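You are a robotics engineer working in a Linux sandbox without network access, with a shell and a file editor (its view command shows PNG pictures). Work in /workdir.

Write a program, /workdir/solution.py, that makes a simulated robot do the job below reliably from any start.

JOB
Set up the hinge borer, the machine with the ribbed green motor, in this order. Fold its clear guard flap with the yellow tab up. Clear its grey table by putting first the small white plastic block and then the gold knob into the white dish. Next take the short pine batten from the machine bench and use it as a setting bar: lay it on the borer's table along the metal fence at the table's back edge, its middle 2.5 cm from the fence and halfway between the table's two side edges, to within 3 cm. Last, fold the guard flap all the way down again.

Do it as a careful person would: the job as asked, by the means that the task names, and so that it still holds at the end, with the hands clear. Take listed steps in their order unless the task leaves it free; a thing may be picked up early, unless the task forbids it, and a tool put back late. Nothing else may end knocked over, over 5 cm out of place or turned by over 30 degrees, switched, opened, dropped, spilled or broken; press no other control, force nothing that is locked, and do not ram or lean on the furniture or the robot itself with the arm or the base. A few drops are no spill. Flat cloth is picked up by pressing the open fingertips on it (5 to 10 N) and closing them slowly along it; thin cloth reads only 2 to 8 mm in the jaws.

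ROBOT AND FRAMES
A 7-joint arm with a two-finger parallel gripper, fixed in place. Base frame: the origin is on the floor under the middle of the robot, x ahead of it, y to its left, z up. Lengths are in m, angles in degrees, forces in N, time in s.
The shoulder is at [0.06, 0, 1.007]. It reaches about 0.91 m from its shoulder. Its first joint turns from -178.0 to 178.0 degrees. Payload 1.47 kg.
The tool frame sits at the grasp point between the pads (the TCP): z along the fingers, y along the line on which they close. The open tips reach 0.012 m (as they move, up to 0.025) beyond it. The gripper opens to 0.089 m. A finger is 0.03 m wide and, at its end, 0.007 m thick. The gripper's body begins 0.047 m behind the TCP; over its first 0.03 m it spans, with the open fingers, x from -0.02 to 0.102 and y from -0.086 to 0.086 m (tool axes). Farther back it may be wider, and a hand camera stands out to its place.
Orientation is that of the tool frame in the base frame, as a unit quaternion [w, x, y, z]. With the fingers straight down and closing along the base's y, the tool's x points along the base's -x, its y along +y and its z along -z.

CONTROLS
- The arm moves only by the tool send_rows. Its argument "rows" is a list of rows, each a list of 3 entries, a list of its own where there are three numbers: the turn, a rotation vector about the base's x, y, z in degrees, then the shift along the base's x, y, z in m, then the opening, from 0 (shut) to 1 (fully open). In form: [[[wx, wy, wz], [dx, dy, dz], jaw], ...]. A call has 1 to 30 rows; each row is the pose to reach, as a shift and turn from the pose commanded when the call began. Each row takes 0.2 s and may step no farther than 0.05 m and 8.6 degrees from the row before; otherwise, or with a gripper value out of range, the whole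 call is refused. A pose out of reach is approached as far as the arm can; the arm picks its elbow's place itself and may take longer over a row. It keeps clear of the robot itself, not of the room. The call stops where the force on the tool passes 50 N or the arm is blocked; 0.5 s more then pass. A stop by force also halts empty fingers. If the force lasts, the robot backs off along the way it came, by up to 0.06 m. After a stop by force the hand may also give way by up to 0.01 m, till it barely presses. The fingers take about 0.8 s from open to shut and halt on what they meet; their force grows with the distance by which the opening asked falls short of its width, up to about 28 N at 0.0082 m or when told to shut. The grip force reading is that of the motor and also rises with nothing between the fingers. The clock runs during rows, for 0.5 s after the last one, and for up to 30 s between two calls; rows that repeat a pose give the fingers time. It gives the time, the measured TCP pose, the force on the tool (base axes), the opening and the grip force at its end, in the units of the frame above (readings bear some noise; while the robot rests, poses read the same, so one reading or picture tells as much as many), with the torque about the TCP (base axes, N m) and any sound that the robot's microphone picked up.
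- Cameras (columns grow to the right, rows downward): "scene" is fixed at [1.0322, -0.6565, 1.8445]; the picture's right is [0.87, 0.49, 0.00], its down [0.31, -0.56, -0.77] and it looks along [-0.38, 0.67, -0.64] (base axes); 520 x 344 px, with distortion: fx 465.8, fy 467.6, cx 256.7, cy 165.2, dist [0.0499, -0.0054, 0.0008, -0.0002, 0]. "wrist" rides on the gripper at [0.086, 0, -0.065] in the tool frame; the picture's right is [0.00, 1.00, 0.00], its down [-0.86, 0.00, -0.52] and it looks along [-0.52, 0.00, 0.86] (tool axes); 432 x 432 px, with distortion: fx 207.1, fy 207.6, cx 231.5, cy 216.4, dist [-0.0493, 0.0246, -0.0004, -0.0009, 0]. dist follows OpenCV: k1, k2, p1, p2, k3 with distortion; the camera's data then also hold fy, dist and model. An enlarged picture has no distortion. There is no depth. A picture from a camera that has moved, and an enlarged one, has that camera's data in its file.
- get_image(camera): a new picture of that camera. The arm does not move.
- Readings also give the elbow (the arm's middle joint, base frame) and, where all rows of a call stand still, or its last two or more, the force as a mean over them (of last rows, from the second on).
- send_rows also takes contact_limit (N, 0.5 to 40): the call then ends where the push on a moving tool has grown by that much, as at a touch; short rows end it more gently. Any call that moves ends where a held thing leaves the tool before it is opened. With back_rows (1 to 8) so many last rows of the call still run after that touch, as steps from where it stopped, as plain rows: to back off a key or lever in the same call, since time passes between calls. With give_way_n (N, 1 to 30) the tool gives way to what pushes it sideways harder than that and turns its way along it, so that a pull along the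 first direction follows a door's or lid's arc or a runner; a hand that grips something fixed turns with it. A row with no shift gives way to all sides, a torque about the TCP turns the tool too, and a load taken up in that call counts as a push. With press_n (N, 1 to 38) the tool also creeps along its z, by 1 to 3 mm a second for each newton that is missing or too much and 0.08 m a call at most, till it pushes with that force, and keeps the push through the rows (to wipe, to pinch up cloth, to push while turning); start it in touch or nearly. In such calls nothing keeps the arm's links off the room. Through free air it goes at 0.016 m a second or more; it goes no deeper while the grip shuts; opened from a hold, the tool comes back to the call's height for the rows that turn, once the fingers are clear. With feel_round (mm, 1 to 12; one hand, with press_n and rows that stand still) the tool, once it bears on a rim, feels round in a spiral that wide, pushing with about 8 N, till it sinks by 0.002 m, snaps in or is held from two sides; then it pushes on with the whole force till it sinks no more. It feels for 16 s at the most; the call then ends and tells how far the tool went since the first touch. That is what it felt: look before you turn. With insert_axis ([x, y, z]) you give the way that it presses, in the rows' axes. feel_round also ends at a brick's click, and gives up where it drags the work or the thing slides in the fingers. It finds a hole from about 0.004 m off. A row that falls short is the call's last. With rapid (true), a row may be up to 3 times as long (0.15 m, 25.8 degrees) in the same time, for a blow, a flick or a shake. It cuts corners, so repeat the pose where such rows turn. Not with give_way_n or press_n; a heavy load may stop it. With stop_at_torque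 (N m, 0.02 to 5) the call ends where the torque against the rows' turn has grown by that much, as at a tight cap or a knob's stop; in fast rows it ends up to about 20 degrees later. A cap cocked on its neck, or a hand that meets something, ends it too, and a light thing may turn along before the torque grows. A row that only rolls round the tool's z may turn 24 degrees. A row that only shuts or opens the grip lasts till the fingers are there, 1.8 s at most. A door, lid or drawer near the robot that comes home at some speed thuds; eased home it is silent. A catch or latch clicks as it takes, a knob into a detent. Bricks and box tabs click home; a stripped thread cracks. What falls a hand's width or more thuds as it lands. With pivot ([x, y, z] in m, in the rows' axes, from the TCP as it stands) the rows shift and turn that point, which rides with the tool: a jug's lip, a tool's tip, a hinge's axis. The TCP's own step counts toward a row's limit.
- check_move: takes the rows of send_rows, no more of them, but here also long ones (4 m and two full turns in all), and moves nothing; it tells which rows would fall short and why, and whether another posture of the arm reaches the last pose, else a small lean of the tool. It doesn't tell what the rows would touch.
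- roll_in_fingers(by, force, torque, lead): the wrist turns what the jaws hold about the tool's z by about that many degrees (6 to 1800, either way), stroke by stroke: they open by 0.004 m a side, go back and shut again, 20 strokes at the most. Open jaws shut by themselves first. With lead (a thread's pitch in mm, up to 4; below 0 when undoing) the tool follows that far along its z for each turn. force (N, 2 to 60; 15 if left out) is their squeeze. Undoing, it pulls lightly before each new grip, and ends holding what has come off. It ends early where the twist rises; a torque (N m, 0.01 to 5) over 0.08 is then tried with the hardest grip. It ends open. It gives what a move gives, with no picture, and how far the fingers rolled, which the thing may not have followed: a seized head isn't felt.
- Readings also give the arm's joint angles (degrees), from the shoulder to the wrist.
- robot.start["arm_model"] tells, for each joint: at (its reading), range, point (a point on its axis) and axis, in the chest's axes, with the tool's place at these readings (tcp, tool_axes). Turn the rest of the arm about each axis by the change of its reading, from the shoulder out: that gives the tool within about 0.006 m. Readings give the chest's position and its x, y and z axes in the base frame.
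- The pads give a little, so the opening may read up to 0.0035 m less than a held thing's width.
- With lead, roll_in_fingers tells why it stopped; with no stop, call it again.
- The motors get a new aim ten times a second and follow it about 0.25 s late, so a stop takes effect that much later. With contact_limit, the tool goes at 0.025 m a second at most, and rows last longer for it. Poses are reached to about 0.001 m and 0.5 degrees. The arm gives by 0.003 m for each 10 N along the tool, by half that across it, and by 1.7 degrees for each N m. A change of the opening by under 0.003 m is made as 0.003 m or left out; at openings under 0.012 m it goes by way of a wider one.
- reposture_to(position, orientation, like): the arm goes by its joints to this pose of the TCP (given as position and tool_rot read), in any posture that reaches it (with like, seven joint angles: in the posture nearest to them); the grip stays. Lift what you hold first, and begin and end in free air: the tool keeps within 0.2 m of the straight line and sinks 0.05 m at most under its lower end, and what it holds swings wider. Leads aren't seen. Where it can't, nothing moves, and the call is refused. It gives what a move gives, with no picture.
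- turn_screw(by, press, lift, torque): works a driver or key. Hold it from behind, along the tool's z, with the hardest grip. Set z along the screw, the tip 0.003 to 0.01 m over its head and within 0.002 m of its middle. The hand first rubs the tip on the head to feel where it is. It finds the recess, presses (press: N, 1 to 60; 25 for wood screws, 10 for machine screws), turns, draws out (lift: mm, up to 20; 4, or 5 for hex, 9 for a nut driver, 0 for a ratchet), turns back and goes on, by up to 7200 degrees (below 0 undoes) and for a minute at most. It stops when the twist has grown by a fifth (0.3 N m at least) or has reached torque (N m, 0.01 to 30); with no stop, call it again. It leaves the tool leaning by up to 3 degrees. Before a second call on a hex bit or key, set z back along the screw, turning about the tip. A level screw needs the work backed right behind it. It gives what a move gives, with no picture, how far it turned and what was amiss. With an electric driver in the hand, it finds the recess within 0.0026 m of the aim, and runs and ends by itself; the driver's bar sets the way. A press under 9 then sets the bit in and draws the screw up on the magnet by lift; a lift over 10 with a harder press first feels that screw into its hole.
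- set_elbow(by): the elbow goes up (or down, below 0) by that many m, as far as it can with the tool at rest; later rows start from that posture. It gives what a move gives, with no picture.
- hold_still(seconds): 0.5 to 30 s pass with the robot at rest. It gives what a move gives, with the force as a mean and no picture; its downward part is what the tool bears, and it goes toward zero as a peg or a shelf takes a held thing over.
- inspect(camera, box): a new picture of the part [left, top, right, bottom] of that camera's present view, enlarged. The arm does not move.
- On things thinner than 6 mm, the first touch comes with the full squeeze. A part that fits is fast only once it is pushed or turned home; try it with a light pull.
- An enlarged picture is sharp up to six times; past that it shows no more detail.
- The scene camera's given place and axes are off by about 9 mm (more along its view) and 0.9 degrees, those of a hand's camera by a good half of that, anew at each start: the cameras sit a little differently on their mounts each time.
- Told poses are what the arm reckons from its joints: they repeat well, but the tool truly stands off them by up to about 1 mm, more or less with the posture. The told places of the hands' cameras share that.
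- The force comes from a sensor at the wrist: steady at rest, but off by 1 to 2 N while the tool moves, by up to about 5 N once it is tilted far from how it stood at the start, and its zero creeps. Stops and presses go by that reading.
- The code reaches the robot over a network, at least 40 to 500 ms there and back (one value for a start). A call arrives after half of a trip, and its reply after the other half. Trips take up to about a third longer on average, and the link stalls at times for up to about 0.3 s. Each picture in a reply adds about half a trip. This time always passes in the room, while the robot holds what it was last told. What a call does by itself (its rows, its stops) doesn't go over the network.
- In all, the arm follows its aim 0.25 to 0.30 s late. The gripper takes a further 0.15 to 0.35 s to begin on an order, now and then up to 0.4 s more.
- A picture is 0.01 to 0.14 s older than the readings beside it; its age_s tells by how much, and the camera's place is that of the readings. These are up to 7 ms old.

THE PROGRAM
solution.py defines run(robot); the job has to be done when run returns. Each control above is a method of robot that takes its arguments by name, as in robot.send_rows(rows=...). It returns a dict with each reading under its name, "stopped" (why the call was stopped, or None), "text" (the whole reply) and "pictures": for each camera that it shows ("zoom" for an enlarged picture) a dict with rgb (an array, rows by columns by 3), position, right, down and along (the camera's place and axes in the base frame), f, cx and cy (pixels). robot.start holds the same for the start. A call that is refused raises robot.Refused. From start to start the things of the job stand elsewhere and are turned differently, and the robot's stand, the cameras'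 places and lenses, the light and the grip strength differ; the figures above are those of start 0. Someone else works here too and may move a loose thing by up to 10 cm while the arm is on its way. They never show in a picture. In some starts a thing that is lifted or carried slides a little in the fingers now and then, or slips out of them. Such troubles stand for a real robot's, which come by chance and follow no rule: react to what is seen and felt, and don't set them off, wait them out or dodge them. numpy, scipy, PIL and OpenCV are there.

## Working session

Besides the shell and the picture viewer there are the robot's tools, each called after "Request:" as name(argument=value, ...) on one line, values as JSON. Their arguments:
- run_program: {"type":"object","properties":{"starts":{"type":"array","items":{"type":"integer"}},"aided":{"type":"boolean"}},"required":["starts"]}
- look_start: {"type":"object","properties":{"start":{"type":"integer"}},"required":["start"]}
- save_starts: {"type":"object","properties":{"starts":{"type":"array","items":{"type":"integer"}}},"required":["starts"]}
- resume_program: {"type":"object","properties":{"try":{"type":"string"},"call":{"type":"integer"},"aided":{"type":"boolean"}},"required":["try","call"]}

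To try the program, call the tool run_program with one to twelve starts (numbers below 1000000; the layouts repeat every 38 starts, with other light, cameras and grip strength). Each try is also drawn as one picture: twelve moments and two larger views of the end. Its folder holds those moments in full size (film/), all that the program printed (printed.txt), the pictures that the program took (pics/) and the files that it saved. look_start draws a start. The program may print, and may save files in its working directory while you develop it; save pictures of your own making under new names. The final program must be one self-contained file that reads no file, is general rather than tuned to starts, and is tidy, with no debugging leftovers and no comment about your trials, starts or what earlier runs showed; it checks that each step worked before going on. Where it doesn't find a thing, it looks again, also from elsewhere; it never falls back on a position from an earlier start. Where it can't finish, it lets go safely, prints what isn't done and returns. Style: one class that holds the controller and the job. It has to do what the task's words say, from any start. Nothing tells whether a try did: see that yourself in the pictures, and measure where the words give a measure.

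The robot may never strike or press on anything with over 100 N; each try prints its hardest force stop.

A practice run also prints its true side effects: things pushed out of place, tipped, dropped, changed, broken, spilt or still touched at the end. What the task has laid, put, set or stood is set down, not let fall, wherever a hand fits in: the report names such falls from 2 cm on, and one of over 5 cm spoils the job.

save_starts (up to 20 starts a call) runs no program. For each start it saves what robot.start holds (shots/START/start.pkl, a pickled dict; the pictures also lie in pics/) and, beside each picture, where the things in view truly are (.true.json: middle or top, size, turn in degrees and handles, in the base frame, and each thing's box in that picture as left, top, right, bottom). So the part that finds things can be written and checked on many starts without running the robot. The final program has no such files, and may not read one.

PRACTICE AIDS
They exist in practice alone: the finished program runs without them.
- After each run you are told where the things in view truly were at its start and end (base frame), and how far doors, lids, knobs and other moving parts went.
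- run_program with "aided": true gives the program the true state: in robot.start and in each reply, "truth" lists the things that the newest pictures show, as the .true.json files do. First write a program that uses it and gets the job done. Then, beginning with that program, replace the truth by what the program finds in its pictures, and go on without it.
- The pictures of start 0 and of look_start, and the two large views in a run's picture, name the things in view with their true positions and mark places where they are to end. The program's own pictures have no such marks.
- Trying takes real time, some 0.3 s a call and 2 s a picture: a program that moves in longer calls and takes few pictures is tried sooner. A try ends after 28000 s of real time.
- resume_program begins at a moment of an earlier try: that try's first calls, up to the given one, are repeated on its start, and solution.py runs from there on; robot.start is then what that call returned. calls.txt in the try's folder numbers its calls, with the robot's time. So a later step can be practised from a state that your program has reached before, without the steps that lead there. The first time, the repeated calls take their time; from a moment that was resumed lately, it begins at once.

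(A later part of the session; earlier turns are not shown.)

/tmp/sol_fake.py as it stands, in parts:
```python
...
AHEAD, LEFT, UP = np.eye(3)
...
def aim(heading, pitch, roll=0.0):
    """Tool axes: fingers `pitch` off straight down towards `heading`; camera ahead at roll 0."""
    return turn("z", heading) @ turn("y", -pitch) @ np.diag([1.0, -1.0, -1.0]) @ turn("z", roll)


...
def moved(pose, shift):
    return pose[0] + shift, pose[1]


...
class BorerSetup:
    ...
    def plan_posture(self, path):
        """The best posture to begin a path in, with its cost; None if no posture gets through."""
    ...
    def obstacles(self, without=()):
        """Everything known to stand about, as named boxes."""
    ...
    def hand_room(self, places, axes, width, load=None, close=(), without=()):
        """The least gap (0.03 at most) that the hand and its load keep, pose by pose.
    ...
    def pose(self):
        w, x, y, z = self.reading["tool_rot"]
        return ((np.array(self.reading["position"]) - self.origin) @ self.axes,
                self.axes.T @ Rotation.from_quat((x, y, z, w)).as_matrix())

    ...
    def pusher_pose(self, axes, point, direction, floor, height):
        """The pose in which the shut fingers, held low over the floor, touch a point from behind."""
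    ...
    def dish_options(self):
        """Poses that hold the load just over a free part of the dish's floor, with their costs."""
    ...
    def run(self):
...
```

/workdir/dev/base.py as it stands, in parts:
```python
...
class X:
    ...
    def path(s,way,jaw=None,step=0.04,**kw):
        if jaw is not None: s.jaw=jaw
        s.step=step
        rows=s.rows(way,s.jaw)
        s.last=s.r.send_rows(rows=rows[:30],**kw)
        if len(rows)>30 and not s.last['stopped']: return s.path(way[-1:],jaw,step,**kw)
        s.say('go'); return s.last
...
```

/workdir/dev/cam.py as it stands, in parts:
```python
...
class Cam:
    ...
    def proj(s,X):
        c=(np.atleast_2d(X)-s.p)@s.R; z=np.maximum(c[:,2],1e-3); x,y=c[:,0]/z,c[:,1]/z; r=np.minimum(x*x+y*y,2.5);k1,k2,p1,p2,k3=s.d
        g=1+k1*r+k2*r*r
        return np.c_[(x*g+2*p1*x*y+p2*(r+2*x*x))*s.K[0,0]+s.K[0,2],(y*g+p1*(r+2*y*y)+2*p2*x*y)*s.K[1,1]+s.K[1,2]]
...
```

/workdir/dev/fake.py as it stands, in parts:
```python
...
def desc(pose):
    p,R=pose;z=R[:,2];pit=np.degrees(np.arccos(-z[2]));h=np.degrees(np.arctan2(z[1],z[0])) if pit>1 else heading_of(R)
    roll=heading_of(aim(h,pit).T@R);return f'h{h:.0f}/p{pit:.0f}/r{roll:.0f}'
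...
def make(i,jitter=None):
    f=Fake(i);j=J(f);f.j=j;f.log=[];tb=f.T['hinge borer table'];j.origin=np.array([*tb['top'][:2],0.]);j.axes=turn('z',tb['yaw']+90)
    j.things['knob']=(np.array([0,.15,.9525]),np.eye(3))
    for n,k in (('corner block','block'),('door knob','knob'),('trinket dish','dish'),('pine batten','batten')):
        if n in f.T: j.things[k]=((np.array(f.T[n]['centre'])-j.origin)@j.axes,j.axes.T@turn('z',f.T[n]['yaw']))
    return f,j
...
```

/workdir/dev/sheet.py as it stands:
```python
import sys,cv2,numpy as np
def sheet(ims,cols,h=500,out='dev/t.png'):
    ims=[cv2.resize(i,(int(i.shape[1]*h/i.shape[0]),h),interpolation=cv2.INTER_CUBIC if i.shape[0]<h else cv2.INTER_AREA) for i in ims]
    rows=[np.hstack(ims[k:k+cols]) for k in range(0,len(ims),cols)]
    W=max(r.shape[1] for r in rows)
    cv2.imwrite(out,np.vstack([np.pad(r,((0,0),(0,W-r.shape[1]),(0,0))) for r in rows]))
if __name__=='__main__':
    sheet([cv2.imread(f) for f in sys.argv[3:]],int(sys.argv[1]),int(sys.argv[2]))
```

```bash
cd /workdir && pkill -f fake.py; export OMP_NUM_THREADS=1 OPENBLAS_NUM_THREADS=1 && python3 dev/ov2.py; cat dev/ov2.py; ls runs/005_start14 runs/005_start14/pics | head -30
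```

```text
 0 yaw  45 base[-0.668  0.049] tcp[-0.309 -0.035] z1.26 cam[-0.402 -1.145] blk[ 0.037 -0.149] -29 knb[-0.064  0.181] dsh[-0.177 -0.515] bat[ 0.033 -0.419]   0
 1 yaw  45 base[-0.567  0.15 ] tcp[-0.259  0.061] z1.27 cam[-0.661 -0.484] blk[-0.004  0.029]  16 knb[0.041 0.095] dsh[-0.171 -0.433] bat[ 0.083 -0.352]   0
 2 yaw   0 base[-0.567 -0.05 ] tcp[-0.139 -0.062] z1.21 cam[-0.1  -0.92] blk[ 0.007 -0.192] -86 knb[-0.057  0.055] dsh[-0.172 -0.469] bat[-0.051 -0.348]   0
 3 yaw   0 base[-0.567  0.   ] tcp[-0.179 -0.055] z1.21 cam[-0.203 -1.019] blk[-0.066 -0.199]  56 knb[-0.048  0.078] dsh[-0.125 -0.46 ] bat[-0.04  -0.352]   0
       hinge borer guard [('centre', array([0.01, 0.  ]), 1.071), ('pivot', array([0.012, 0.   ]), 1.105)] [(array([-0.002,  0.   ]), 1.051)]
       corner block [('centre', array([-0.066, -0.199]), 0.95)] []
       trinket dish [('centre', array([-0.125, -0.46 ]), 0.892)] []
       door knob [('centre', array([-0.048,  0.078]), 0.952)] []
       pine batten [('centre', array([-0.04 , -0.352]), 0.894)] []
       hinge borer table [] []
       hinge borer spindle [('centre', array([0.078, 0.   ]), 1.058), ('pivot', array([0.078, 0.   ]), 1.02)] []
       hinge borer head [('centre', array([0.159, 0.   ]), 1.193)] []
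       hinge borer switch [('centre', array([ 0.13 , -0.205]), 1.004), ('pivot', array([ 0.143, -0.205]), 1.01)] [(array([ 0.123, -0.205]), 1.0)]
       hinge borer feed lever [('centre', array([ 0.122, -0.163]), 1.509), ('pivot', array([ 0.263, -0.136]), 1.41)] [(array([-0.003, -0.166]), 1.596)]
 4 yaw -45 base[-0.567 -0.15 ] tcp[-0.187 -0.156] z1.26 cam[-0.471  0.695] blk[ 0.049 -0.071] -55 knb[0.073 0.101] dsh[-0.104 -0.439] bat[ 0.146 -0.425]   0
 5 yaw   0 base[-0.668  0.05 ] tcp[-0.38 -0.09] z1.30 cam[-0.494  0.857] blk[-0.039 -0.05 ]  77 knb[-0.013  0.132] dsh[-0.171 -0.429] bat[ 0.073 -0.448]   0
 6 yaw -45 base[-0.668 -0.15 ] tcp[-0.281 -0.089] z1.26 cam[-0.401  0.533] blk[-0.076 -0.122] -73 knb[0.04  0.092] dsh[-0.118 -0.418] bat[ 0.173 -0.41 ]   0
 7 yaw -45 base[-0.717  0.   ] tcp[-0.532 -0.261] z1.26 cam[-0.75   0.965] blk[-0.047 -0.183] -71 knb[0.069 0.104] dsh[-0.176 -0.511] bat[-0.002 -0.364]   0
 8 yaw -45 base[-0.618  0.   ] tcp[-0.322 -0.247] z1.25 cam[-0.212 -1.157] blk[ 0.08  -0.197]  -5 knb[0.086 0.137] dsh[-0.126 -0.447] bat[-0.06  -0.323]   0
 9 yaw  45 base[-0.567 -0.15 ] tcp[-0.178 -0.192] z1.25 cam[-0.269 -0.782] blk[ 0.059 -0.145]   9 dsh[-0.158 -0.541] bat[ 0.054 -0.309]   0
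10 yaw   0 base[-0.617  0.   ] tcp[-0.328  0.137] z1.29 cam[-0.356 -0.846] blk[-0.104 -0.082] -31 knb[0.082 0.014] dsh[-0.177 -0.521] bat[ 0.035 -0.324]   0
11 yaw -45 base[-0.668  0.   ] tcp[-0.29  -0.104] z1.24 cam[-0.263 -0.661] blk[-0.049  0.028] -45 knb[-0.049  0.21 ] dsh[-0.127 -0.441] bat[-0.001 -0.327]   0
12 yaw  45 base[-0.568 -0.35 ] tcp[-0.179 -0.399] z1.25 cam[-0.515  0.067] blk[-0.009 -0.176]   6 knb[ 0.006 -0.042] dsh[-0.183 -0.579] bat[ 0.088 -0.396]   0
       hinge borer guard [('centre', array([0.008, 0.   ]), 1.071), ('pivot', array([0.011, 0.   ]), 1.105)] [(array([-0.003, -0.   ]), 1.051)]
       corner block [('centre', array([-0.009, -0.176]), 0.95)] []
       trinket dish [('centre', array([-0.183, -0.579]), 0.892)] []
       door knob [('centre', array([ 0.006, -0.042]), 0.952)] []
       pine batten [('centre', array([ 0.088, -0.396]), 0.894)] []
       hinge borer table [] []
       pillar drill spindle [('centre', array([ 0.052, -0.63 ]), 1.217), ('pivot', array([ 0.052, -0.63 ]), 1.125)] []
       hinge borer switch [('centre', array([ 0.129, -0.205]), 1.004), ('pivot', array([ 0.143, -0.205]), 1.01)] [(array([ 0.122, -0.205]), 1.0)]
13 yaw -45 base[-0.668 -0.25 ] tcp[-0.301 -0.113] z1.27 cam[-0.349 -0.615] blk[-0.017 -0.141] -12 knb[-0.043  0.211] dsh[-0.155 -0.416] bat[-0.088 -0.302]   0
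14 yaw   0 base[-0.617 -0.3  ] tcp[-0.31  -0.058] z1.28 cam[-0.335 -0.768] blk[ 0.046 -0.105] -31 knb[0.084 0.012] dsh[-0.107 -0.447] bat[ 0.065 -0.346]   0
15 yaw   0 base[-0.567  0.   ] tcp[-0.247  0.02 ] z1.31 cam[-0.193  0.573] blk[ 0.04  -0.169] -26 knb[-0.013  0.158] dsh[-0.184 -0.551] bat[ 0.079 -0.409]   0
16 yaw   0 base[-0.618  0.05 ] tcp[-0.242 -0.06 ] z1.24 cam[-0.417 -0.865] blk[-0.036 -0.135]  63 knb[-0.039  0.205] dsh[-0.183 -0.55 ] bat[-0.131 -0.346]   0
17 yaw -45 base[-0.617  0.05 ] tcp[-0.448 -0.222] z1.26 cam[-0.658  0.829] blk[-0.079 -0.133]  35 knb[-0.087  0.203] dsh[-0.18  -0.387] bat[ 0.054 -0.448]   0
18 yaw -45 base[-0.618  0.   ] tcp[-0.242 -0.063] z1.25 cam[-0.284 -0.823] blk[-0.054 -0.029] -57 knb[-0.108  0.121] dsh[-0.103 -0.456] bat[-0.047 -0.317]   0
19 yaw -45 base[-0.617  0.05 ] tcp[-0.345  0.218] z1.31 cam[-0.277 -0.753] blk[-0.05  -0.021]  44 knb[0.078 0.011] dsh[-0.146 -0.339] bat[ 0.118 -0.343]   0
20 yaw -45 base[-0.618  0.   ] tcp[-0.233 -0.071] z1.21 cam[-0.529 -0.701] blk[-0.05 -0.06] -23 knb[0.049 0.117] dsh[-0.166 -0.477] bat[-0.037 -0.337]   0
21 yaw  45 base[-0.617  0.05 ] tcp[-0.313 -0.048] z1.30 cam[-0.626 -0.975] blk[-0.062 -0.151] -23 knb[0.006 0.021] dsh[-0.18  -0.528] bat[-0.088 -0.332]   0
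22 yaw   0 base[-0.618  0.   ] tcp[-0.347 -0.173] z1.29 cam[-0.22   0.416] blk[-0.031 -0.047]  62 knb[0.063 0.033] dsh[-0.179 -0.489] bat[ 0.106 -0.365]   0
23 yaw -45 base[-0.668 -0.15 ] tcp[-0.31  0.01] z1.21 cam[-0.471 -0.753] blk[ 0.018 -0.063]  27 knb[0.081 0.025] dsh[-0.163 -0.505] bat[ 0.029 -0.35 ]   0
24 yaw   0 base[-0.518  0.   ] tcp[-0.133 -0.068] z1.24 cam[-0.397 -0.722] blk[-0.003 -0.016] -83 knb[0.061 0.101] dsh[-0.177 -0.387] bat[ 0.12  -0.377]   0
25 yaw   0 base[-0.568  0.05 ] tcp[-0.347 -0.183] z1.31 cam[-0.482  0.646] blk[-0.018 -0.153]  -2 knb[0.067 0.142] dsh[-0.181 -0.471] bat[ 0.001 -0.352]   0
26 yaw   0 base[-0.568  0.   ] tcp[-0.279 -0.138] z1.31 cam[-0.005  0.575] blk[ 0.008 -0.209]  -8 knb[-0.017  0.068] dsh[-0.154 -0.513] bat[ 0.012 -0.366]   0
27 yaw   0 base[-0.668  0.05 ] tcp[-0.29   0.041] z1.21 cam[-0.977 -0.726] blk[-0.079 -0.209]  18 knb[-0.053  0.114] dsh[-0.185 -0.49 ] bat[ 0.065 -0.395]   0
28 yaw -45 base[-0.617 -0.05 ] tcp[-0.233 -0.223] z1.21 cam[-0.185 -0.859] blk[-0.093 -0.129]  33 knb[-0.081  0.14 ] dsh[-0.163 -0.462] bat[-0.013 -0.338]   0
29 yaw   0 base[-0.568  0.05 ] tcp[-0.178  0.013] z1.24 cam[-0.669 -0.571] blk[ 0.014 -0.156]  50 knb[0.058 0.155] dsh[-0.163 -0.589] bat[ 0.098 -0.43 ]   0
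30 yaw   0 base[-0.618  0.05 ] tcp[-0.408 -0.32 ] z1.21 cam[-0.025 -1.037] blk[-0.094 -0.198]  72 knb[0.068 0.023] dsh[-0.162 -0.505] bat[-0.129 -0.391]   0
31 yaw   0 base[-0.617  0.   ] tcp[-0.303 -0.062] z1.28 cam[-0.164 -0.827] blk[-0.03  -0.068] -36 knb[0.049 0.069] dsh[-0.159 -0.512] bat[ 0.085 -0.32 ]   0
32 yaw   0 base[-0.568  0.05 ] tcp[-0.267  0.161] z1.24 cam[-0.485 -0.671] blk[ 0.024 -0.192]  84 knb[-0.071  0.125] dsh[-0.17  -0.623] bat[-0.031 -0.359]   0
33 yaw  45 base[-0.568  0.05 ] tcp[-0.31 -0.14] z1.31 cam[-0.413  0.74 ] blk[-0.112 -0.102]  45 knb[-0.021  0.076] dsh[-0.165 -0.581] bat[ 0.069 -0.442]   0
34 yaw  45 base[-0.518 -0.4  ] tcp[-0.183 -0.198] z1.21 cam[-0.341  0.814] blk[-0.091 -0.132] -71 knb[-0.057  0.012] dsh[-0.177 -0.52 ] bat[ 0.146 -0.374]   0
35 yaw   0 base[-0.617 -0.1  ] tcp[-0.236 -0.296] z1.21 cam[-0.345 -0.83 ] blk[-0.06  -0.188] -78 knb[0.003 0.142] dsh[-0.153 -0.511] bat[-0.027 -0.304]   0
36 yaw   0 base[-0.567 -0.25 ] tcp[-0.249 -0.29 ] z1.29 cam[-0.304  0.517] blk[-0.1   -0.114] -76 knb[0.005 0.186] dsh[-0.153 -0.586] bat[ 0.06  -0.428]   0
37 yaw   0 base[-0.567  0.   ] tcp[-0.27  0.12] z1.26 cam[-0.319 -0.734] blk[-0.018 -0.183] -80 knb[-0.079  0.14 ] dsh[-0.158 -0.583] bat[ 0.1   -0.408]   0
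import pickle,json,numpy as np,cv2
np.set_printoptions(precision=3,suppress=True,linewidth=200)
# machine frame: X into the machine (away from robot), Y left, origin table top centre
for i in range(38):
    s=pickle.load(open(f'shots/{i}/start.pkl','rb'))
    T={}
    for c in ('scene','wrist'):
        for t in json.load(open(f'shots/{i}/pics/000_{c}.true.json'))['things']: T.setdefault(t['name'],t)
    tb=T['hinge borer table']; a=np.radians(tb['yaw']+90); o=np.array(tb['top'][:2])
    R=np.array([[np.cos(a),-np.sin(a)],[np.sin(a),np.cos(a)]])
    L=lambda p:(np.array(p[:2])-o)@R
    out=f"{i:2d} yaw{tb['yaw']+90:4.0f} base{L([0,0])} tcp{L(s['position'])} z{s['position'][2]:.2f} cam{L(s['pictures']['scene']['position'])}"
    for n,k in (('corner block','blk'),('door knob','knb'),('trinket dish','dsh'),('pine batten','bat')):
        if n in T:
            out+=f" {k}{L(T[n]['centre'])}"
            if k in('blk','bat'): out+=f"{(T[n]['yaw']-tb['yaw']-90+90)%180-90:4.0f}"
    print(out)
    if i in(3,12):
        for n,t in T.items():
            print('      ',n,[(k,L(t[k]),t[k][2]) for k in('centre','pivot') if k in t],[(L(h),h[2]) for h in t.get('handles',[])])
runs/005_start14:
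calls.txt
film
film.png
log.pkl
pics
printed.txt
solution.py

runs/005_start14/pics:
000_scene.json
000_scene.png
000_wrist.json
000_wrist.png
003_wrist.json
003_wrist.png
004_zoom.json
004_zoom.png
005_zoom.json
005_zoom.png
006_zoom.json
006_zoom.png
008_zoom.json
008_zoom.png
010_wrist.json
010_wrist.png
011_zoom.json
011_zoom.png
012_zoom.json
012_zoom.png
```

View /workdir/runs/005_start14/film.png

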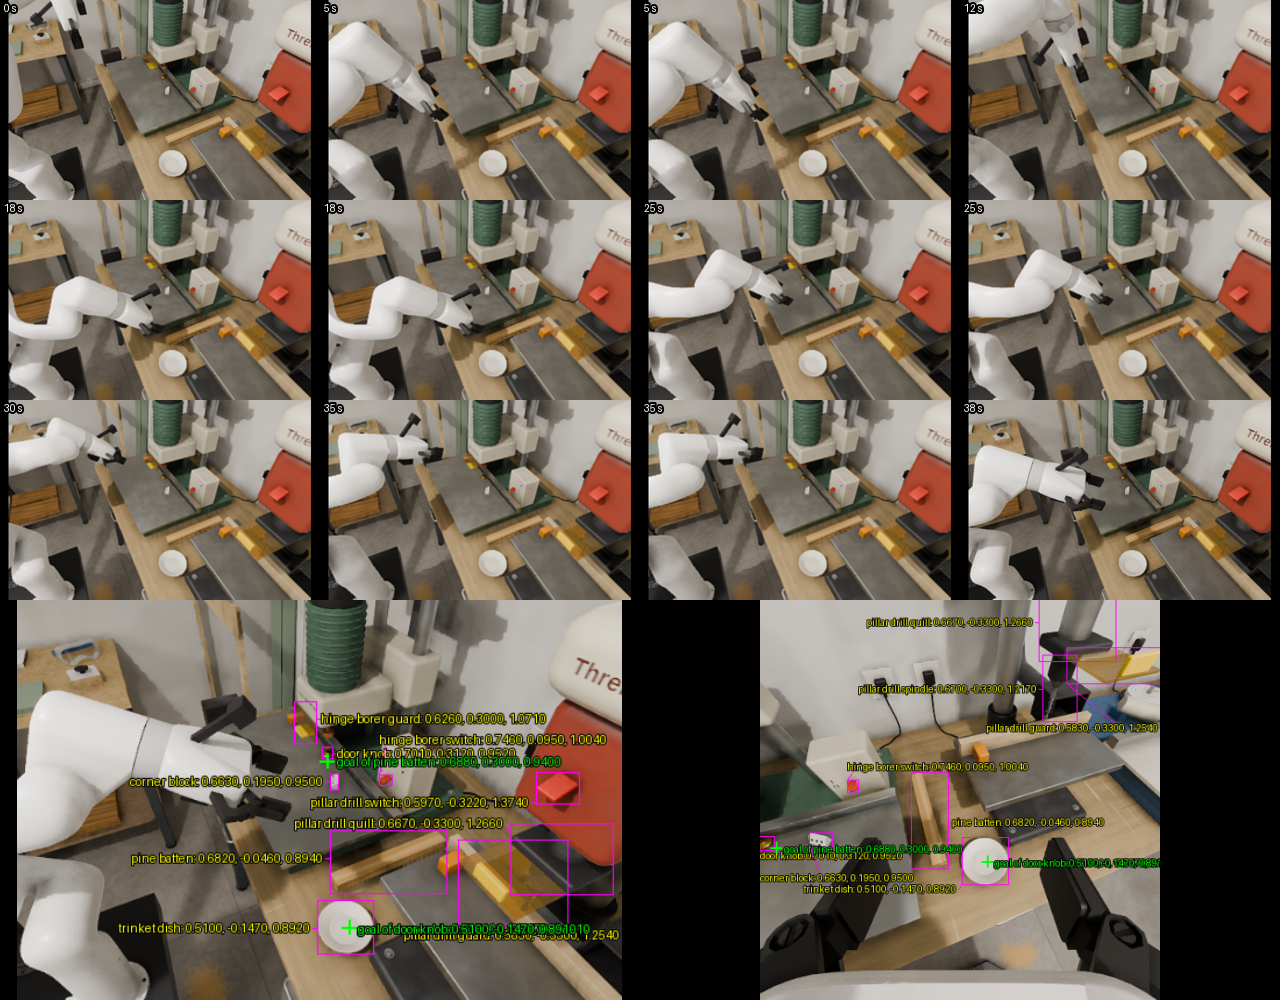

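```bash
cd /workdir && export OMP_NUM_THREADS=1 OPENBLAS_NUM_THREADS=1 && cat > dev/t.py <<'EOF'
import sys;sys.path.insert(0,'dev')
from fake import *
def gaps(j,pose,width,load=None):
    out={}
    names=set(n.rstrip('0123456789 ') for n in j.obstacles())
    for n in names:
        r=j.hand_room(pose[0][None],pose[1][None],width,load,without=tuple(names-{n})+(() if True else ()))[0] if not(load and n==load[0]) else 1
        if r<.015: out[n]=round(float(r),4)
    return out
for i in (0,9):
    f,j=make(i)
    try: j.run()
    except RuntimeError as e: print(e,f.log)
    print(j.things['block'][0]-j.things['dish'][0], j.held, j.pose[0])
    o=j.dish_options();print(len(o))
    for c,p in sorted(o,key=lambda x:x[0])[:5]:
        print(c,desc(p),p[0],gaps(j,p,.04,j.held),j.plan_posture([moved(p,.06*UP),p]))
EOF
timeout 300 python3 dev/t.py
```

```text
the dish cannot be reached ['block[h-29/p55/r0 w42/66 gap14]', '>h-49/p55/r0', 'knob[h-105/p0/r-0 w26/50 gap19]']
[-0.007  0.008  0.002] ('knob', array([-0.   , -0.   ,  0.015]), array([[-0.982,  0.191, -0.   ],
       [ 0.191,  0.982, -0.   ],
       [ 0.   , -0.   , -1.   ]])) [-0.064  0.181  1.042]
0
the dish cannot be reached ['block[h9/p0/r0 w42/66 gap16]', '>h-51/p0/r0', 'knob[h-180/p0/r0 w26/50 gap20]']
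[-0.007  0.009  0.002] ('knob', array([-0.   ,  0.   ,  0.015]), array([[-1.,  0., -0.],
       [ 0.,  1.,  0.],
       [ 0.,  0., -1.]])) [-0.06   0.15   1.023]
4
1.6890941928289989 h120/pnan/rnan [-0.147 -0.559  0.921] {'bench': 0.013, 'dish': 0.0022, 'block': 0.0037} None
1.6958653531206913 h140/pnan/rnan [-0.139 -0.551  0.921] {'bench': 0.013, 'dish': 0.0006, 'block': 0.0033} None
2.189094118628958 h-60/pnan/rnan [-0.147 -0.559  0.921] {'bench': 0.013, 'dish': 0.0022, 'block': 0.0037} None
2.529198670901096 h-40/p0/r-0 [-0.139 -0.551  0.921] {'bench': 0.013, 'dish': 0.0006, 'drill table': 0.0112, 'block': 0.0033} None/workdir/dev/fake.py:35: RuntimeWarning: invalid value encountered in arccos
  p,R=pose;z=R[:,2];pit=np.degrees(np.arccos(-z[2]));h=np.degrees(np.arctan2(z[1],z[0])) if pit>1 else heading_of(R)
```

```bash
cd /workdir && export OMP_NUM_THREADS=1 OPENBLAS_NUM_THREADS=1 && cat > dev/t.py <<'EOF'
import sys;sys.path.insert(0,'dev')
from cam import *
from sheet import sheet
L=pickle.load(open('runs/005_start14/log.pkl','rb'));e=np.load('dev/e14.npy')
c0=np.array([-0.107,-0.447,0.892]);ims=[]
for k,P in enumerate(L):
    c=Cam(P,e);uv=c.proj(c0)[0];z=(c0-c.p)@c.R[:,2]
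    r=0.065*P['f']/z
    if z>0 and (uv>r*.7).all() and (uv<432-r*.7).all():
        M=np.array([[200/r,0,200-uv[0]*200/r],[0,200/r,200-uv[1]*200/r]])
        im=cv2.warpAffine(P['rgb'][:,:,::-1].copy(),M,(400,400),flags=cv2.INTER_CUBIC)
        a=np.linspace(0,2*np.pi,60)
        for rad,zz in ((.055,.904),(.030,.885)):
            q=c.proj(np.c_[c0[0]+rad*np.cos(a),c0[1]+rad*np.sin(a),zz+0*a])@M[:,:2].T+M[:,2]
            for p in q: cv2.circle(im,tuple(np.round(p).astype(int)),1,(0,0,255),-1)
        ims.append((r,im));print(k,P['tag'],r,c.p)
ims=[i for r,i in sorted(ims,key=lambda x:-x[0])][:6]
sheet(ims,3,400)
EOF
python3 dev/t.py
```

```text
0  35.337008207865054 [-0.3642 -0.3439  1.2137]
1  69.17873213587853 [-0.3642 -0.3439  1.2138]
5  28.329785908244247 [-0.2981 -0.0802  1.2047]
6  55.46810825272776 [-0.2981 -0.0802  1.2047]
10  40.5471161325912 [-0.1465 -0.3859  1.2243]
14  78.87761409459128 [-0.147  -0.3857  1.2245]
15  36.31724275240824 [-0.127  -0.2499  1.224 ]
19  70.64425149993588 [-0.1274 -0.2497  1.2244]
30  29.349828085756318 [-0.1328  0.1376  1.2191]
34  57.24369178219573 [-0.1329  0.1372  1.219 ]
40  29.487539458903402 [-0.2241 -0.3775  1.3518]
44  57.41675405412693 [-0.2241 -0.3771  1.3518]
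```

View /workdir/dev/t.png

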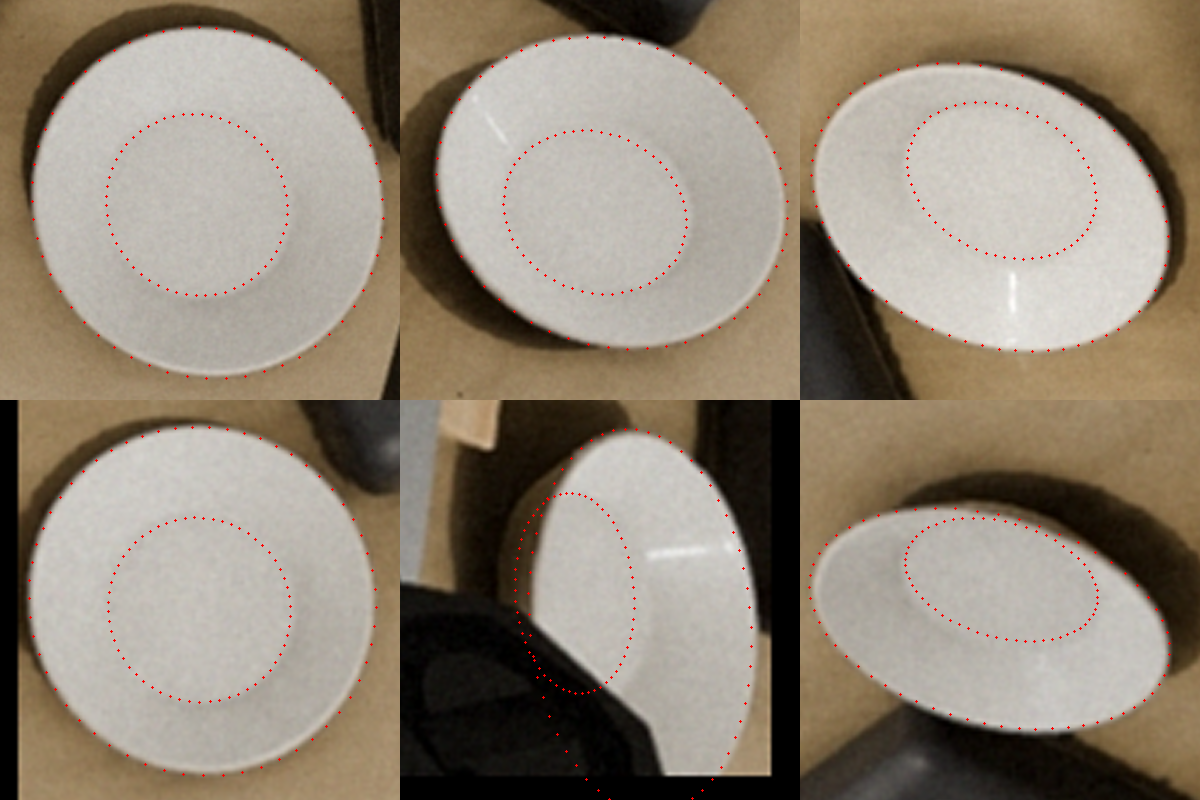

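```bash
cd /workdir && export OMP_NUM_THREADS=1 OPENBLAS_NUM_THREADS=1 && cat >> dev/fake.py <<'EOF'
EOF
cat > dev/gaps.py <<'EOF'
import sys;sys.path.insert(0,'dev')
from fake import *
def gaps(j,pose,width,load=None,lim=.015):
    out={}
    names=set(n.rstrip('0123456789 ') for n in j.obstacles())
    for n in names:
        if load and n==load[0]: continue
        r=j.hand_room(pose[0][None],pose[1][None],width,load,without=tuple(names-{n}))[0]
        if r<lim: out[n]=round(float(r)*1e3,1)
    return out
EOF
cat > dev/t.py <<'EOF'
import sys;sys.path.insert(0,'dev')
from gaps import *
f,j=make(10);j.guard=100;j.things.pop('block')
c=j.things['knob'][0]
for h in (0,20,-20,40,-40):
  for p in (45,50,55,60,65):
    for r in (90,-90):
      pose=j.pusher_pose(aim(h,p,r),c-.013*LEFT,LEFT,.94,.011)
      if pose: print(h,p,r,pose[0],gaps(j,moved(pose,-.009*LEFT),0),gaps(j,moved(pose,.07*LEFT),0))
      else: print(h,p,r,None)
EOF
timeout 300 python3 dev/t.py
```

```text
0 45 90 [ 0.069 -0.014  0.966] {'knob': 6.2, 'head': 6.4, 'guard': -22.0, 'spindle': -11.6, 'table': 3.0, 'tab': -11.4, 'fence': 7.5} {'knob': 11.2, 'head': 6.4, 'guard': -22.0, 'spindle': 7.5, 'table': 3.0, 'tab': -6.0, 'fence': 7.5}
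0 45 -90 [ 0.069 -0.014  0.966] {'knob': 6.2, 'head': 6.4, 'guard': -8.9, 'spindle': -11.6, 'table': 3.0, 'tab': -11.4, 'fence': 7.5} {'knob': 11.2, 'head': 6.4, 'guard': -8.9, 'spindle': 7.5, 'table': 3.0, 'tab': -6.0, 'fence': 7.5}
0 50 90 [ 0.069 -0.014  0.966] {'knob': 6.2, 'head': 14.1, 'guard': -10.7, 'spindle': -4.8, 'table': 3.0, 'tab': -13.5, 'fence': 7.9} {'knob': 11.2, 'head': 14.1, 'guard': -10.7, 'spindle': 12.8, 'table': 3.0, 'tab': -6.0, 'fence': 7.9}
0 50 -90 [ 0.069 -0.014  0.966] {'knob': 6.2, 'head': 14.1, 'guard': 3.1, 'spindle': -4.8, 'table': 3.0, 'tab': -12.2, 'fence': 7.9} {'knob': 11.2, 'head': 14.1, 'guard': 3.1, 'spindle': 12.8, 'table': 3.0, 'tab': -6.0, 'fence': 7.9}
0 55 90 [ 0.067 -0.014  0.966] {'knob': 6.2, 'guard': 3.1, 'spindle': -3.5, 'table': 3.0, 'tab': -12.3, 'fence': 8.4} {'knob': 11.2, 'guard': 3.1, 'spindle': 14.5, 'table': 3.0, 'tab': -6.0, 'fence': 8.4}
0 55 -90 [ 0.067 -0.014  0.966] {'knob': 6.2, 'spindle': -3.5, 'table': 3.0, 'tab': 3.7, 'fence': 8.4} {'knob': 11.2, 'spindle': 14.5, 'table': 3.0, 'tab': 3.7, 'fence': 8.4}
0 60 90 [ 0.108 -0.008  0.971] {'knob': -0.2, 'hood': 11.6, 'head': 13.5, 'guard': 2.0, 'spindle': -24.9, 'table': 3.0, 'tab': 10.6, 'fence': -15.7} {'hood': 2.0, 'head': 13.5, 'guard': 2.0, 'spindle': 10.8, 'table': 3.0, 'tab': 10.6, 'fence': -15.7}
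0 60 -90 [ 0.108 -0.008  0.971] {'knob': -0.2, 'hood': 11.6, 'head': 13.8, 'spindle': -24.9, 'table': 3.0, 'tab': 10.6, 'fence': -15.7} {'hood': 2.0, 'head': 13.8, 'spindle': 12.9, 'table': 3.0, 'tab': 10.6, 'fence': -15.7}
0 65 90 [ 0.134 -0.008  0.976] {'knob': -2.5, 'hood': 11.6, 'head': 4.3, 'guard': 6.3, 'spindle': -31.4, 'table': 3.0, 'fence': -6.8} {'knob': 9.4, 'hood': -24.3, 'head': 4.3, 'guard': 6.3, 'spindle': -4.7, 'table': 3.0, 'fence': -6.8}
0 65 -90 [ 0.134 -0.008  0.976] {'knob': -2.5, 'hood': 11.6, 'head': 11.2, 'spindle': -31.4, 'table': 3.0, 'fence': -6.8} {'knob': 9.4, 'hood': -24.3, 'head': 11.2, 'spindle': -8.4, 'table': 3.0, 'fence': -6.8}
20 45 90 [ 0.07  -0.019  0.966] {'knob': 5.8, 'head': -1.6, 'guard': -23.0, 'spindle': -7.8, 'table': 3.0, 'tab': 2.2, 'fence': 3.9} {'knob': 8.7, 'head': -5.7, 'guard': -25.2, 'spindle': -3.1, 'table': 3.0, 'tab': -9.5, 'fence': 3.9}
20 45 -90 [ 0.07  -0.019  0.966] {'knob': 5.8, 'head': -1.6, 'guard': -9.8, 'spindle': -7.8, 'table': 3.0, 'tab': 2.6, 'fence': 3.9} {'knob': 8.7, 'head': -5.7, 'guard': -12.2, 'spindle': -3.1, 'table': 3.0, 'tab': -9.5, 'fence': 3.9}
20 50 90 [ 0.07  -0.019  0.966] {'knob': 5.8, 'head': 10.3, 'guard': -11.7, 'spindle': -1.6, 'table': 3.0, 'tab': 2.6, 'fence': 3.1} {'knob': 8.7, 'head': 6.2, 'guard': -14.2, 'spindle': -0.2, 'table': 3.0, 'tab': -11.0, 'fence': 3.1}
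20 50 -90 [ 0.07  -0.019  0.966] {'knob': 5.8, 'head': 10.3, 'guard': 2.2, 'spindle': -1.6, 'table': 3.0, 'tab': 3.7, 'fence': 3.1} {'knob': 8.7, 'head': 6.2, 'guard': -0.4, 'spindle': -0.2, 'table': 3.0, 'tab': -11.0, 'fence': 3.1}
20 55 90 [ 0.07  -0.019  0.966] {'knob': 5.8, 'guard': 0.3, 'spindle': 2.2, 'table': 3.0, 'tab': 3.5, 'fence': 2.3} {'knob': 8.7, 'guard': -2.4, 'spindle': 3.9, 'table': 3.0, 'tab': -13.9, 'fence': 2.3}
20 55 -90 [ 0.07  -0.019  0.966] {'knob': 5.8, 'spindle': 2.2, 'table': 3.0, 'tab': 8.7, 'fence': 2.3} {'knob': 8.7, 'guard': 12.0, 'spindle': 3.9, 'table': 3.0, 'tab': -4.3, 'fence': 2.3}
20 60 90 [ 0.076 -0.01   0.971] {'knob': -0.3, 'guard': 6.4, 'spindle': -5.1, 'table': 3.0, 'tab': -2.3, 'fence': -4.7} {'knob': 14.9, 'guard': 4.0, 'spindle': 6.5, 'table': 3.0, 'tab': -11.8, 'fence': -4.7}
20 60 -90 [ 0.076 -0.01   0.971] {'knob': -0.3, 'spindle': -5.1, 'table': 3.0, 'tab': 8.4, 'fence': -4.7} {'knob': 14.9, 'spindle': 6.5, 'table': 3.0, 'tab': 2.0, 'fence': -4.7}
20 65 90 [0.126 0.008 0.976] {'knob': 5.8, 'hood': -11.4, 'head': 0.3, 'guard': 5.4, 'spindle': -28.5, 'table': 3.0, 'fence': -6.2} {'knob': 5.7, 'hood': -20.6, 'head': -1.3, 'guard': 3.9, 'spindle': -6.7, 'table': 3.0, 'fence': -6.2}
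20 65 -90 [0.126 0.008 0.976] {'knob': 5.8, 'hood': -11.4, 'head': 11.2, 'spindle': -28.5, 'table': 3.0, 'fence': -6.2} {'knob': 5.7, 'hood': -20.6, 'head': 11.2, 'spindle': -17.7, 'table': 3.0, 'fence': -6.2}
-20 45 90 [ 0.071 -0.011  0.966] {'knob': 5.8, 'head': -6.2, 'guard': -25.3, 'spindle': -20.9, 'table': 3.0, 'tab': -14.5, 'fence': 3.2} {'knob': 8.7, 'head': 5.4, 'guard': -11.7, 'table': 3.0, 'fence': 3.2}
-20 45 -90 [ 0.071 -0.011  0.966] {'knob': 5.8, 'head': -6.2, 'guard': -12.3, 'spindle': -20.9, 'table': 3.0, 'tab': -14.5, 'fence': 3.2} {'knob': 8.7, 'head': 5.4, 'guard': -3.9, 'table': 3.0, 'fence': 3.2}
-20 50 90 [ 0.136 -0.028  0.966] {'knob': -7.5, 'head': -29.2, 'guard': -0.4, 'spindle': -38.3, 'table': 8.5, 'fence': -9.6} {'knob': 13.0, 'hood': -28.8, 'head': -29.2, 'guard': -0.4, 'spindle': -1.5, 'table': 8.5, 'fence': -9.6}
-20 50 -90 [ 0.136 -0.028  0.966] {'knob': -7.5, 'hood': 6.6, 'head': -16.9, 'guard': -0.4, 'spindle': -38.3, 'table': 8.5, 'fence': -9.6} {'knob': 13.0, 'hood': -28.8, 'head': -16.9, 'guard': -0.4, 'spindle': -10.6, 'table': 8.5, 'fence': -9.6}
-20 55 90 [ 0.137 -0.029  0.966] {'knob': -9.2, 'head': -19.4, 'guard': -2.8, 'spindle': -38.3, 'table': 3.0, 'fence': -13.4} {'knob': 10.0, 'hood': -30.2, 'head': -18.4, 'guard': -2.8, 'spindle': 2.2, 'table': 3.0, 'fence': -13.4}
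-20 55 -90 [ 0.137 -0.029  0.966] {'knob': -9.2, 'hood': 10.1, 'head': -6.3, 'guard': 3.7, 'spindle': -38.3, 'table': 3.0, 'fence': -13.4} {'knob': 10.0, 'hood': -30.2, 'head': -2.4, 'guard': 4.0, 'spindle': -8.6, 'table': 3.0, 'fence': -13.4}
-20 60 90 [ 0.136 -0.028  0.971] {'knob': -9.2, 'head': -13.8, 'guard': -3.8, 'spindle': -38.3, 'table': 3.0, 'fence': -11.6} {'knob': 11.3, 'hood': -29.6, 'head': -7.3, 'guard': -2.5, 'spindle': 7.2, 'table': 3.0, 'fence': -11.6}
-20 60 -90 [ 0.136 -0.028  0.971] {'knob': -9.2, 'head': 0.1, 'guard': 10.1, 'spindle': -38.3, 'table': 3.0, 'fence': -11.6} {'knob': 11.3, 'hood': -29.6, 'head': 6.4, 'guard': 12.6, 'spindle': -2.3, 'table': 3.0, 'fence': -11.6}
-20 65 90 [ 0.134 -0.028  0.976] {'knob': -9.2, 'head': -4.7, 'guard': 3.1, 'spindle': -38.3, 'table': 3.0, 'fence': -9.8} {'knob': 12.5, 'hood': -28.4, 'head': 3.2, 'guard': 6.6, 'spindle': 10.1, 'table': 3.0, 'fence': -9.8}
-20 65 -90 [ 0.134 -0.028  0.976] {'knob': -9.2, 'head': 11.1, 'spindle': -38.3, 'table': 3.0, 'fence': -9.8} {'knob': 12.5, 'hood': -28.4, 'head': 11.2, 'spindle': 4.1, 'table': 3.0, 'fence': -9.8}
40 45 90 [ 0.077 -0.023  0.966] {'knob': 4.7, 'head': -6.2, 'guard': -10.4, 'spindle': -5.9, 'table': 3.0, 'fence': -3.9} {'knob': 1.6, 'head': -30.2, 'guard': -28.0, 'spindle': -18.8, 'table': 3.0, 'tab': -2.1, 'fence': -3.9}
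40 45 -90 [ 0.077 -0.023  0.966] {'knob': 4.7, 'head': -6.2, 'guard': -1.4, 'spindle': -5.9, 'table': 3.0, 'fence': -3.9} {'knob': 1.6, 'head': -20.4, 'guard': -16.7, 'spindle': -18.8, 'table': 3.0, 'tab': -2.1, 'fence': -3.9}
40 50 90 [ 0.077 -0.023  0.966] {'knob': 4.7, 'head': 6.0, 'guard': -0.8, 'spindle': -0.1, 'table': 3.0, 'fence': -4.6} {'knob': 1.6, 'head': -20.7, 'guard': -19.2, 'spindle': -18.8, 'table': 3.0, 'tab': -2.9, 'fence': -4.6}
40 50 -90 [ 0.077 -0.023  0.966] {'knob': 4.7, 'head': 6.0, 'guard': 8.3, 'spindle': -0.1, 'table': 3.0, 'fence': -4.6} {'knob': 1.6, 'head': -7.9, 'guard': -6.9, 'spindle': -18.8, 'table': 3.0, 'tab': -2.9, 'fence': -4.6}
40 55 90 [ 0.077 -0.023  0.966] {'knob': 4.7, 'guard': 11.7, 'spindle': 6.0, 'table': 3.0, 'fence': -5.2} {'knob': 1.6, 'head': -9.6, 'guard': -9.1, 'spindle': -14.8, 'table': 3.0, 'tab': -4.8, 'fence': -5.2}
40 55 -90 [ 0.077 -0.023  0.966] {'knob': 4.7, 'spindle': 6.0, 'table': 3.0, 'fence': -5.2} {'knob': 1.6, 'head': 2.7, 'guard': 5.3, 'spindle': -14.8, 'table': 3.0, 'tab': -4.3, 'fence': -5.2}
40 60 90 [ 0.08  -0.012  0.971] {'knob': -1.3, 'guard': 13.7, 'spindle': -0.5, 'table': 3.0, 'fence': -6.6} {'knob': 7.6, 'head': -3.2, 'guard': -2.5, 'spindle': -12.8, 'table': 3.0, 'tab': -6.7, 'fence': -6.6}
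40 60 -90 [ 0.08  -0.012  0.971] {'knob': -1.3, 'spindle': -0.5, 'table': 3.0, 'fence': -6.6} {'knob': 7.6, 'head': 6.4, 'guard': 12.2, 'spindle': -12.8, 'table': 3.0, 'tab': 2.0, 'fence': -6.6}
40 65 90 [0.121 0.022 0.976] {'knob': 0.4, 'hood': -15.1, 'head': -2.4, 'guard': 5.3, 'spindle': -31.0, 'table': 3.0, 'fence': -9.8} {'knob': -5.3, 'hood': -15.1, 'head': -6.9, 'guard': 3.1, 'spindle': -18.8, 'table': 3.0, 'fence': -9.8}
40 65 -90 [0.121 0.022 0.976] {'knob': 0.4, 'hood': -15.1, 'head': 11.2, 'spindle': -31.0, 'table': 3.0, 'fence': -9.8} {'knob': -5.3, 'hood': -15.1, 'head': 7.6, 'spindle': -23.2, 'table': 3.0, 'fence': -9.8}
-40 45 90 [ 0.079 -0.008  0.966] {'knob': -0.5, 'head': -32.2, 'guard': -28.0, 'spindle': -33.8, 'table': 3.0, 'tab': 6.4, 'fence': -5.9} {'knob': 7.6, 'head': 6.3, 'table': 3.0, 'fence': -5.9}
-40 45 -90 [ 0.079 -0.008  0.966] {'knob': -0.5, 'head': -19.6, 'guard': -16.3, 'spindle': -33.8, 'table': 3.0, 'tab': 6.4, 'fence': -5.9} {'knob': 7.6, 'head': 6.3, 'table': 3.0, 'fence': -5.9}
-40 50 90 [ 0.124 -0.046  0.966] {'knob': -7.5, 'hood': 13.9, 'head': -29.2, 'guard': -2.9, 'spindle': -43.1, 'table': 8.5, 'fence': -19.0} {'knob': 8.2, 'hood': -16.6, 'head': -21.3, 'guard': 7.2, 'spindle': -3.7, 'table': 8.5, 'fence': -19.0}
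-40 50 -90 [ 0.124 -0.046  0.966] {'knob': -7.5, 'hood': -16.9, 'head': -16.9, 'guard': -2.9, 'spindle': -43.1, 'table': 8.5, 'fence': -19.0} {'knob': 8.2, 'hood': -16.9, 'head': -10.2, 'guard': 7.3, 'spindle': -3.7, 'table': 8.5, 'fence': -19.0}
-40 55 90 [ 0.124 -0.046  0.966] {'knob': -10.3, 'head': -19.4, 'guard': -5.2, 'spindle': -43.1, 'table': 3.0, 'fence': -18.6} {'knob': 7.9, 'hood': -17.5, 'head': -11.8, 'guard': 7.2, 'spindle': -0.7, 'table': 3.0, 'fence': -18.6}
-40 55 -90 [ 0.124 -0.046  0.966] {'knob': -10.3, 'hood': -13.8, 'head': -6.3, 'guard': 3.7, 'spindle': -43.1, 'table': 3.0, 'fence': -18.6} {'knob': 7.9, 'hood': -17.5, 'head': 2.7, 'guard': 14.7, 'spindle': -0.7, 'table': 3.0, 'fence': -18.6}
-40 60 90 [ 0.123 -0.045  0.971] {'knob': -10.3, 'head': -13.8, 'guard': -3.8, 'spindle': -43.1, 'table': 3.0, 'fence': -14.6} {'knob': 8.1, 'hood': -17.0, 'head': -1.8, 'guard': 9.5, 'spindle': -0.7, 'table': 3.0, 'fence': -14.6}
-40 60 -90 [ 0.123 -0.045  0.971] {'knob': -10.3, 'hood': -9.8, 'head': 0.1, 'guard': 10.1, 'spindle': -43.1, 'table': 3.0, 'fence': -14.6} {'knob': 8.1, 'hood': -17.0, 'head': 6.4, 'spindle': -0.7, 'table': 3.0, 'fence': -14.6}
-40 65 90 [ 0.122 -0.044  0.976] {'knob': -10.3, 'head': -6.9, 'guard': 3.1, 'spindle': -43.1, 'table': 3.0, 'fence': -9.8} {'knob': 8.5, 'hood': -16.1, 'head': 7.8, 'spindle': 3.4, 'table': 3.0, 'fence': -9.8}
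-40 65 -90 [ 0.122 -0.044  0.976] {'knob': -10.3, 'hood': -5.8, 'head': 7.6, 'spindle': -43.1, 'table': 3.0, 'fence': -9.8} {'knob': 8.5, 'hood': -16.1, 'head': 13.8, 'spindle': 3.4, 'table': 3.0, 'fence': -9.8}
```

```bash
cd /workdir && export OMP_NUM_THREADS=1 OPENBLAS_NUM_THREADS=1 && python3 - <<'EOF'
import json
for i in (3,14,10):
  for t in json.load(open(f'shots/{i}/pics/000_scene.true.json'))['things']:
    if i==3 or 'knob' in t['name']: print(t)
EOF
cat > dev/t.py <<'EOF'
import sys;sys.path.insert(0,'dev')
from cam import *
from ovl import draw
from sheet import sheet
L=pickle.load(open('runs/005_start14/log.pkl','rb'));e=np.load('dev/e14.npy')
c0=np.array([0.07,0.0,1.02]);ims=[]
for k,P in enumerate(L):
    c=Cam(P,e);uv=c.proj(c0)[0];z=(c0-c.p)@c.R[:,2]
    r=0.11*P['f']/z
    if z>0 and (uv>r*.4).all() and (uv<432-r*.4).all():
        M=np.array([[250/r,0,250-uv[0]*250/r],[0,250/r,250-uv[1]*250/r]])
        im=cv2.warpAffine(P['rgb'][:,:,::-1].copy(),M,(500,500),flags=cv2.INTER_CUBIC)
        im=(255*(im/255.)**.7).astype(np.uint8)
        a=np.linspace(0,2*np.pi,30)
        for rad,zz in ((.0175,1.02),):
            q=c.proj(np.c_[.078+rad*np.cos(a),rad*np.sin(a),zz+0*a])@M[:,:2].T+M[:,2]
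            for p in q: cv2.circle(im,tuple(np.round(p).astype(int)),1,(0,0,255),-1)
        if c.p[2]<1.22: ims.append((r,im));print(k,P['tag'],r,c.p)
ims=[i for r,i in sorted(ims,key=lambda x:-x[0])][:6]
sheet(ims,3,500)
EOF
python3 dev/t.py
```

```text
{'name': 'hinge borer guard', 'centre': [0.577, 0.0, 1.071], 'handles': [[0.565, 0.0, 1.051]], 'moves': 'turns', 'axis': [0.0, 1.0, 0.0], 'pivot': [0.579, 0.0, 1.105], 'now': -0.0, 'shut_open': [0.0, 100.0], 'box': [271, 84, 285, 127]}
{'name': 'corner block', 'centre': [0.501, -0.199, 0.95], 'size': [0.02, 0.042, 0.02], 'yaw': 56.0, 'tilt': 0, 'foot_top_z': [0.94, 0.96], 'box': [253, 184, 270, 198]}
{'name': 'trinket dish', 'centre': [0.442, -0.46, 0.892], 'size': [0.11, 0.11, 0.024], 'yaw': 103.0, 'tilt': 0, 'foot_top_z': [0.88, 0.904], 'box': [229, 270, 275, 312]}
{'name': 'door knob', 'centre': [0.519, 0.078, 0.952], 'size': [0.026, 0.026, 0.025], 'yaw': 51.0, 'tilt': 0, 'foot_top_z': [0.94, 0.965], 'box': [250, 117, 260, 128]}
{'name': 'pine batten', 'centre': [0.527, -0.352, 0.894], 'size': [0.29, 0.034, 0.028], 'yaw': -180.0, 'tilt': 0, 'foot_top_z': [0.88, 0.908], 'box': [223, 236, 336, 265]}
{'name': 'hinge borer table', 'top': [0.567, 0.0, 0.94], 'size': [0.41, 0.208], 'yaw': -90.0}
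{'name': 'hinge borer spindle', 'centre': [0.645, 0.0, 1.058], 'moves': 'turns', 'axis': [0.0, 0.0, -1.0], 'pivot': [0.645, 0.0, 1.02], 'now': 0.0, 'shut_open': [0.0, 360.0], 'box': [296, 114, 308, 123]}
{'name': 'hinge borer head', 'centre': [0.726, 0.0, 1.193], 'moves': 'slides', 'axis': [0.0, 0.0, -1.0], 'now': -0.0, 'shut_open': [0.0, 0.075], 'box': [279, -7, 409, 116]}
{'name': 'hinge borer switch', 'centre': [0.697, -0.205, 1.004], 'handles': [[0.69, -0.205, 1.0]], 'moves': 'turns', 'axis': [0.0, 1.0, 0.0], 'pivot': [0.71, -0.205, 1.01], 'now': -0.0, 'shut_open': [0.0, 50.0], 'box': [330, 169, 340, 178]}
{'name': 'hinge borer feed lever', 'centre': [0.689, -0.163, 1.509], 'handles': [[0.564, -0.166, 1.596]], 'moves': 'turns', 'axis': [0.0, -1.0, 0.0], 'pivot': [0.83, -0.136, 1.41], 'now': -0.0, 'shut_open': [0.0, 50.0], 'box': [362, -17, 432, 35]}
{'name': 'door knob', 'centre': [0.701, 0.312, 0.952], 'size': [0.026, 0.026, 0.025], 'yaw': 173.0, 'tilt': 0, 'foot_top_z': [0.94, 0.965], 'box': [262, 126, 271, 136]}
{'name': 'door knob', 'centre': [0.699, 0.014, 0.952], 'size': [0.026, 0.026, 0.025], 'yaw': -45.0, 'tilt': 0, 'foot_top_z': [0.94, 0.965], 'box': [280, 121, 289, 130]}
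0  48.105933578841125 [-0.3642 -0.3439  1.2137]
4  93.68097793755865 [-0.3641 -0.3439  1.2139]
20  89.92245883798125 [-0.1128 -0.1793  1.1537]
30  81.91133084854842 [-0.1328  0.1376  1.2191]
32  159.61744465856813 [-0.1329  0.1374  1.2191]
```

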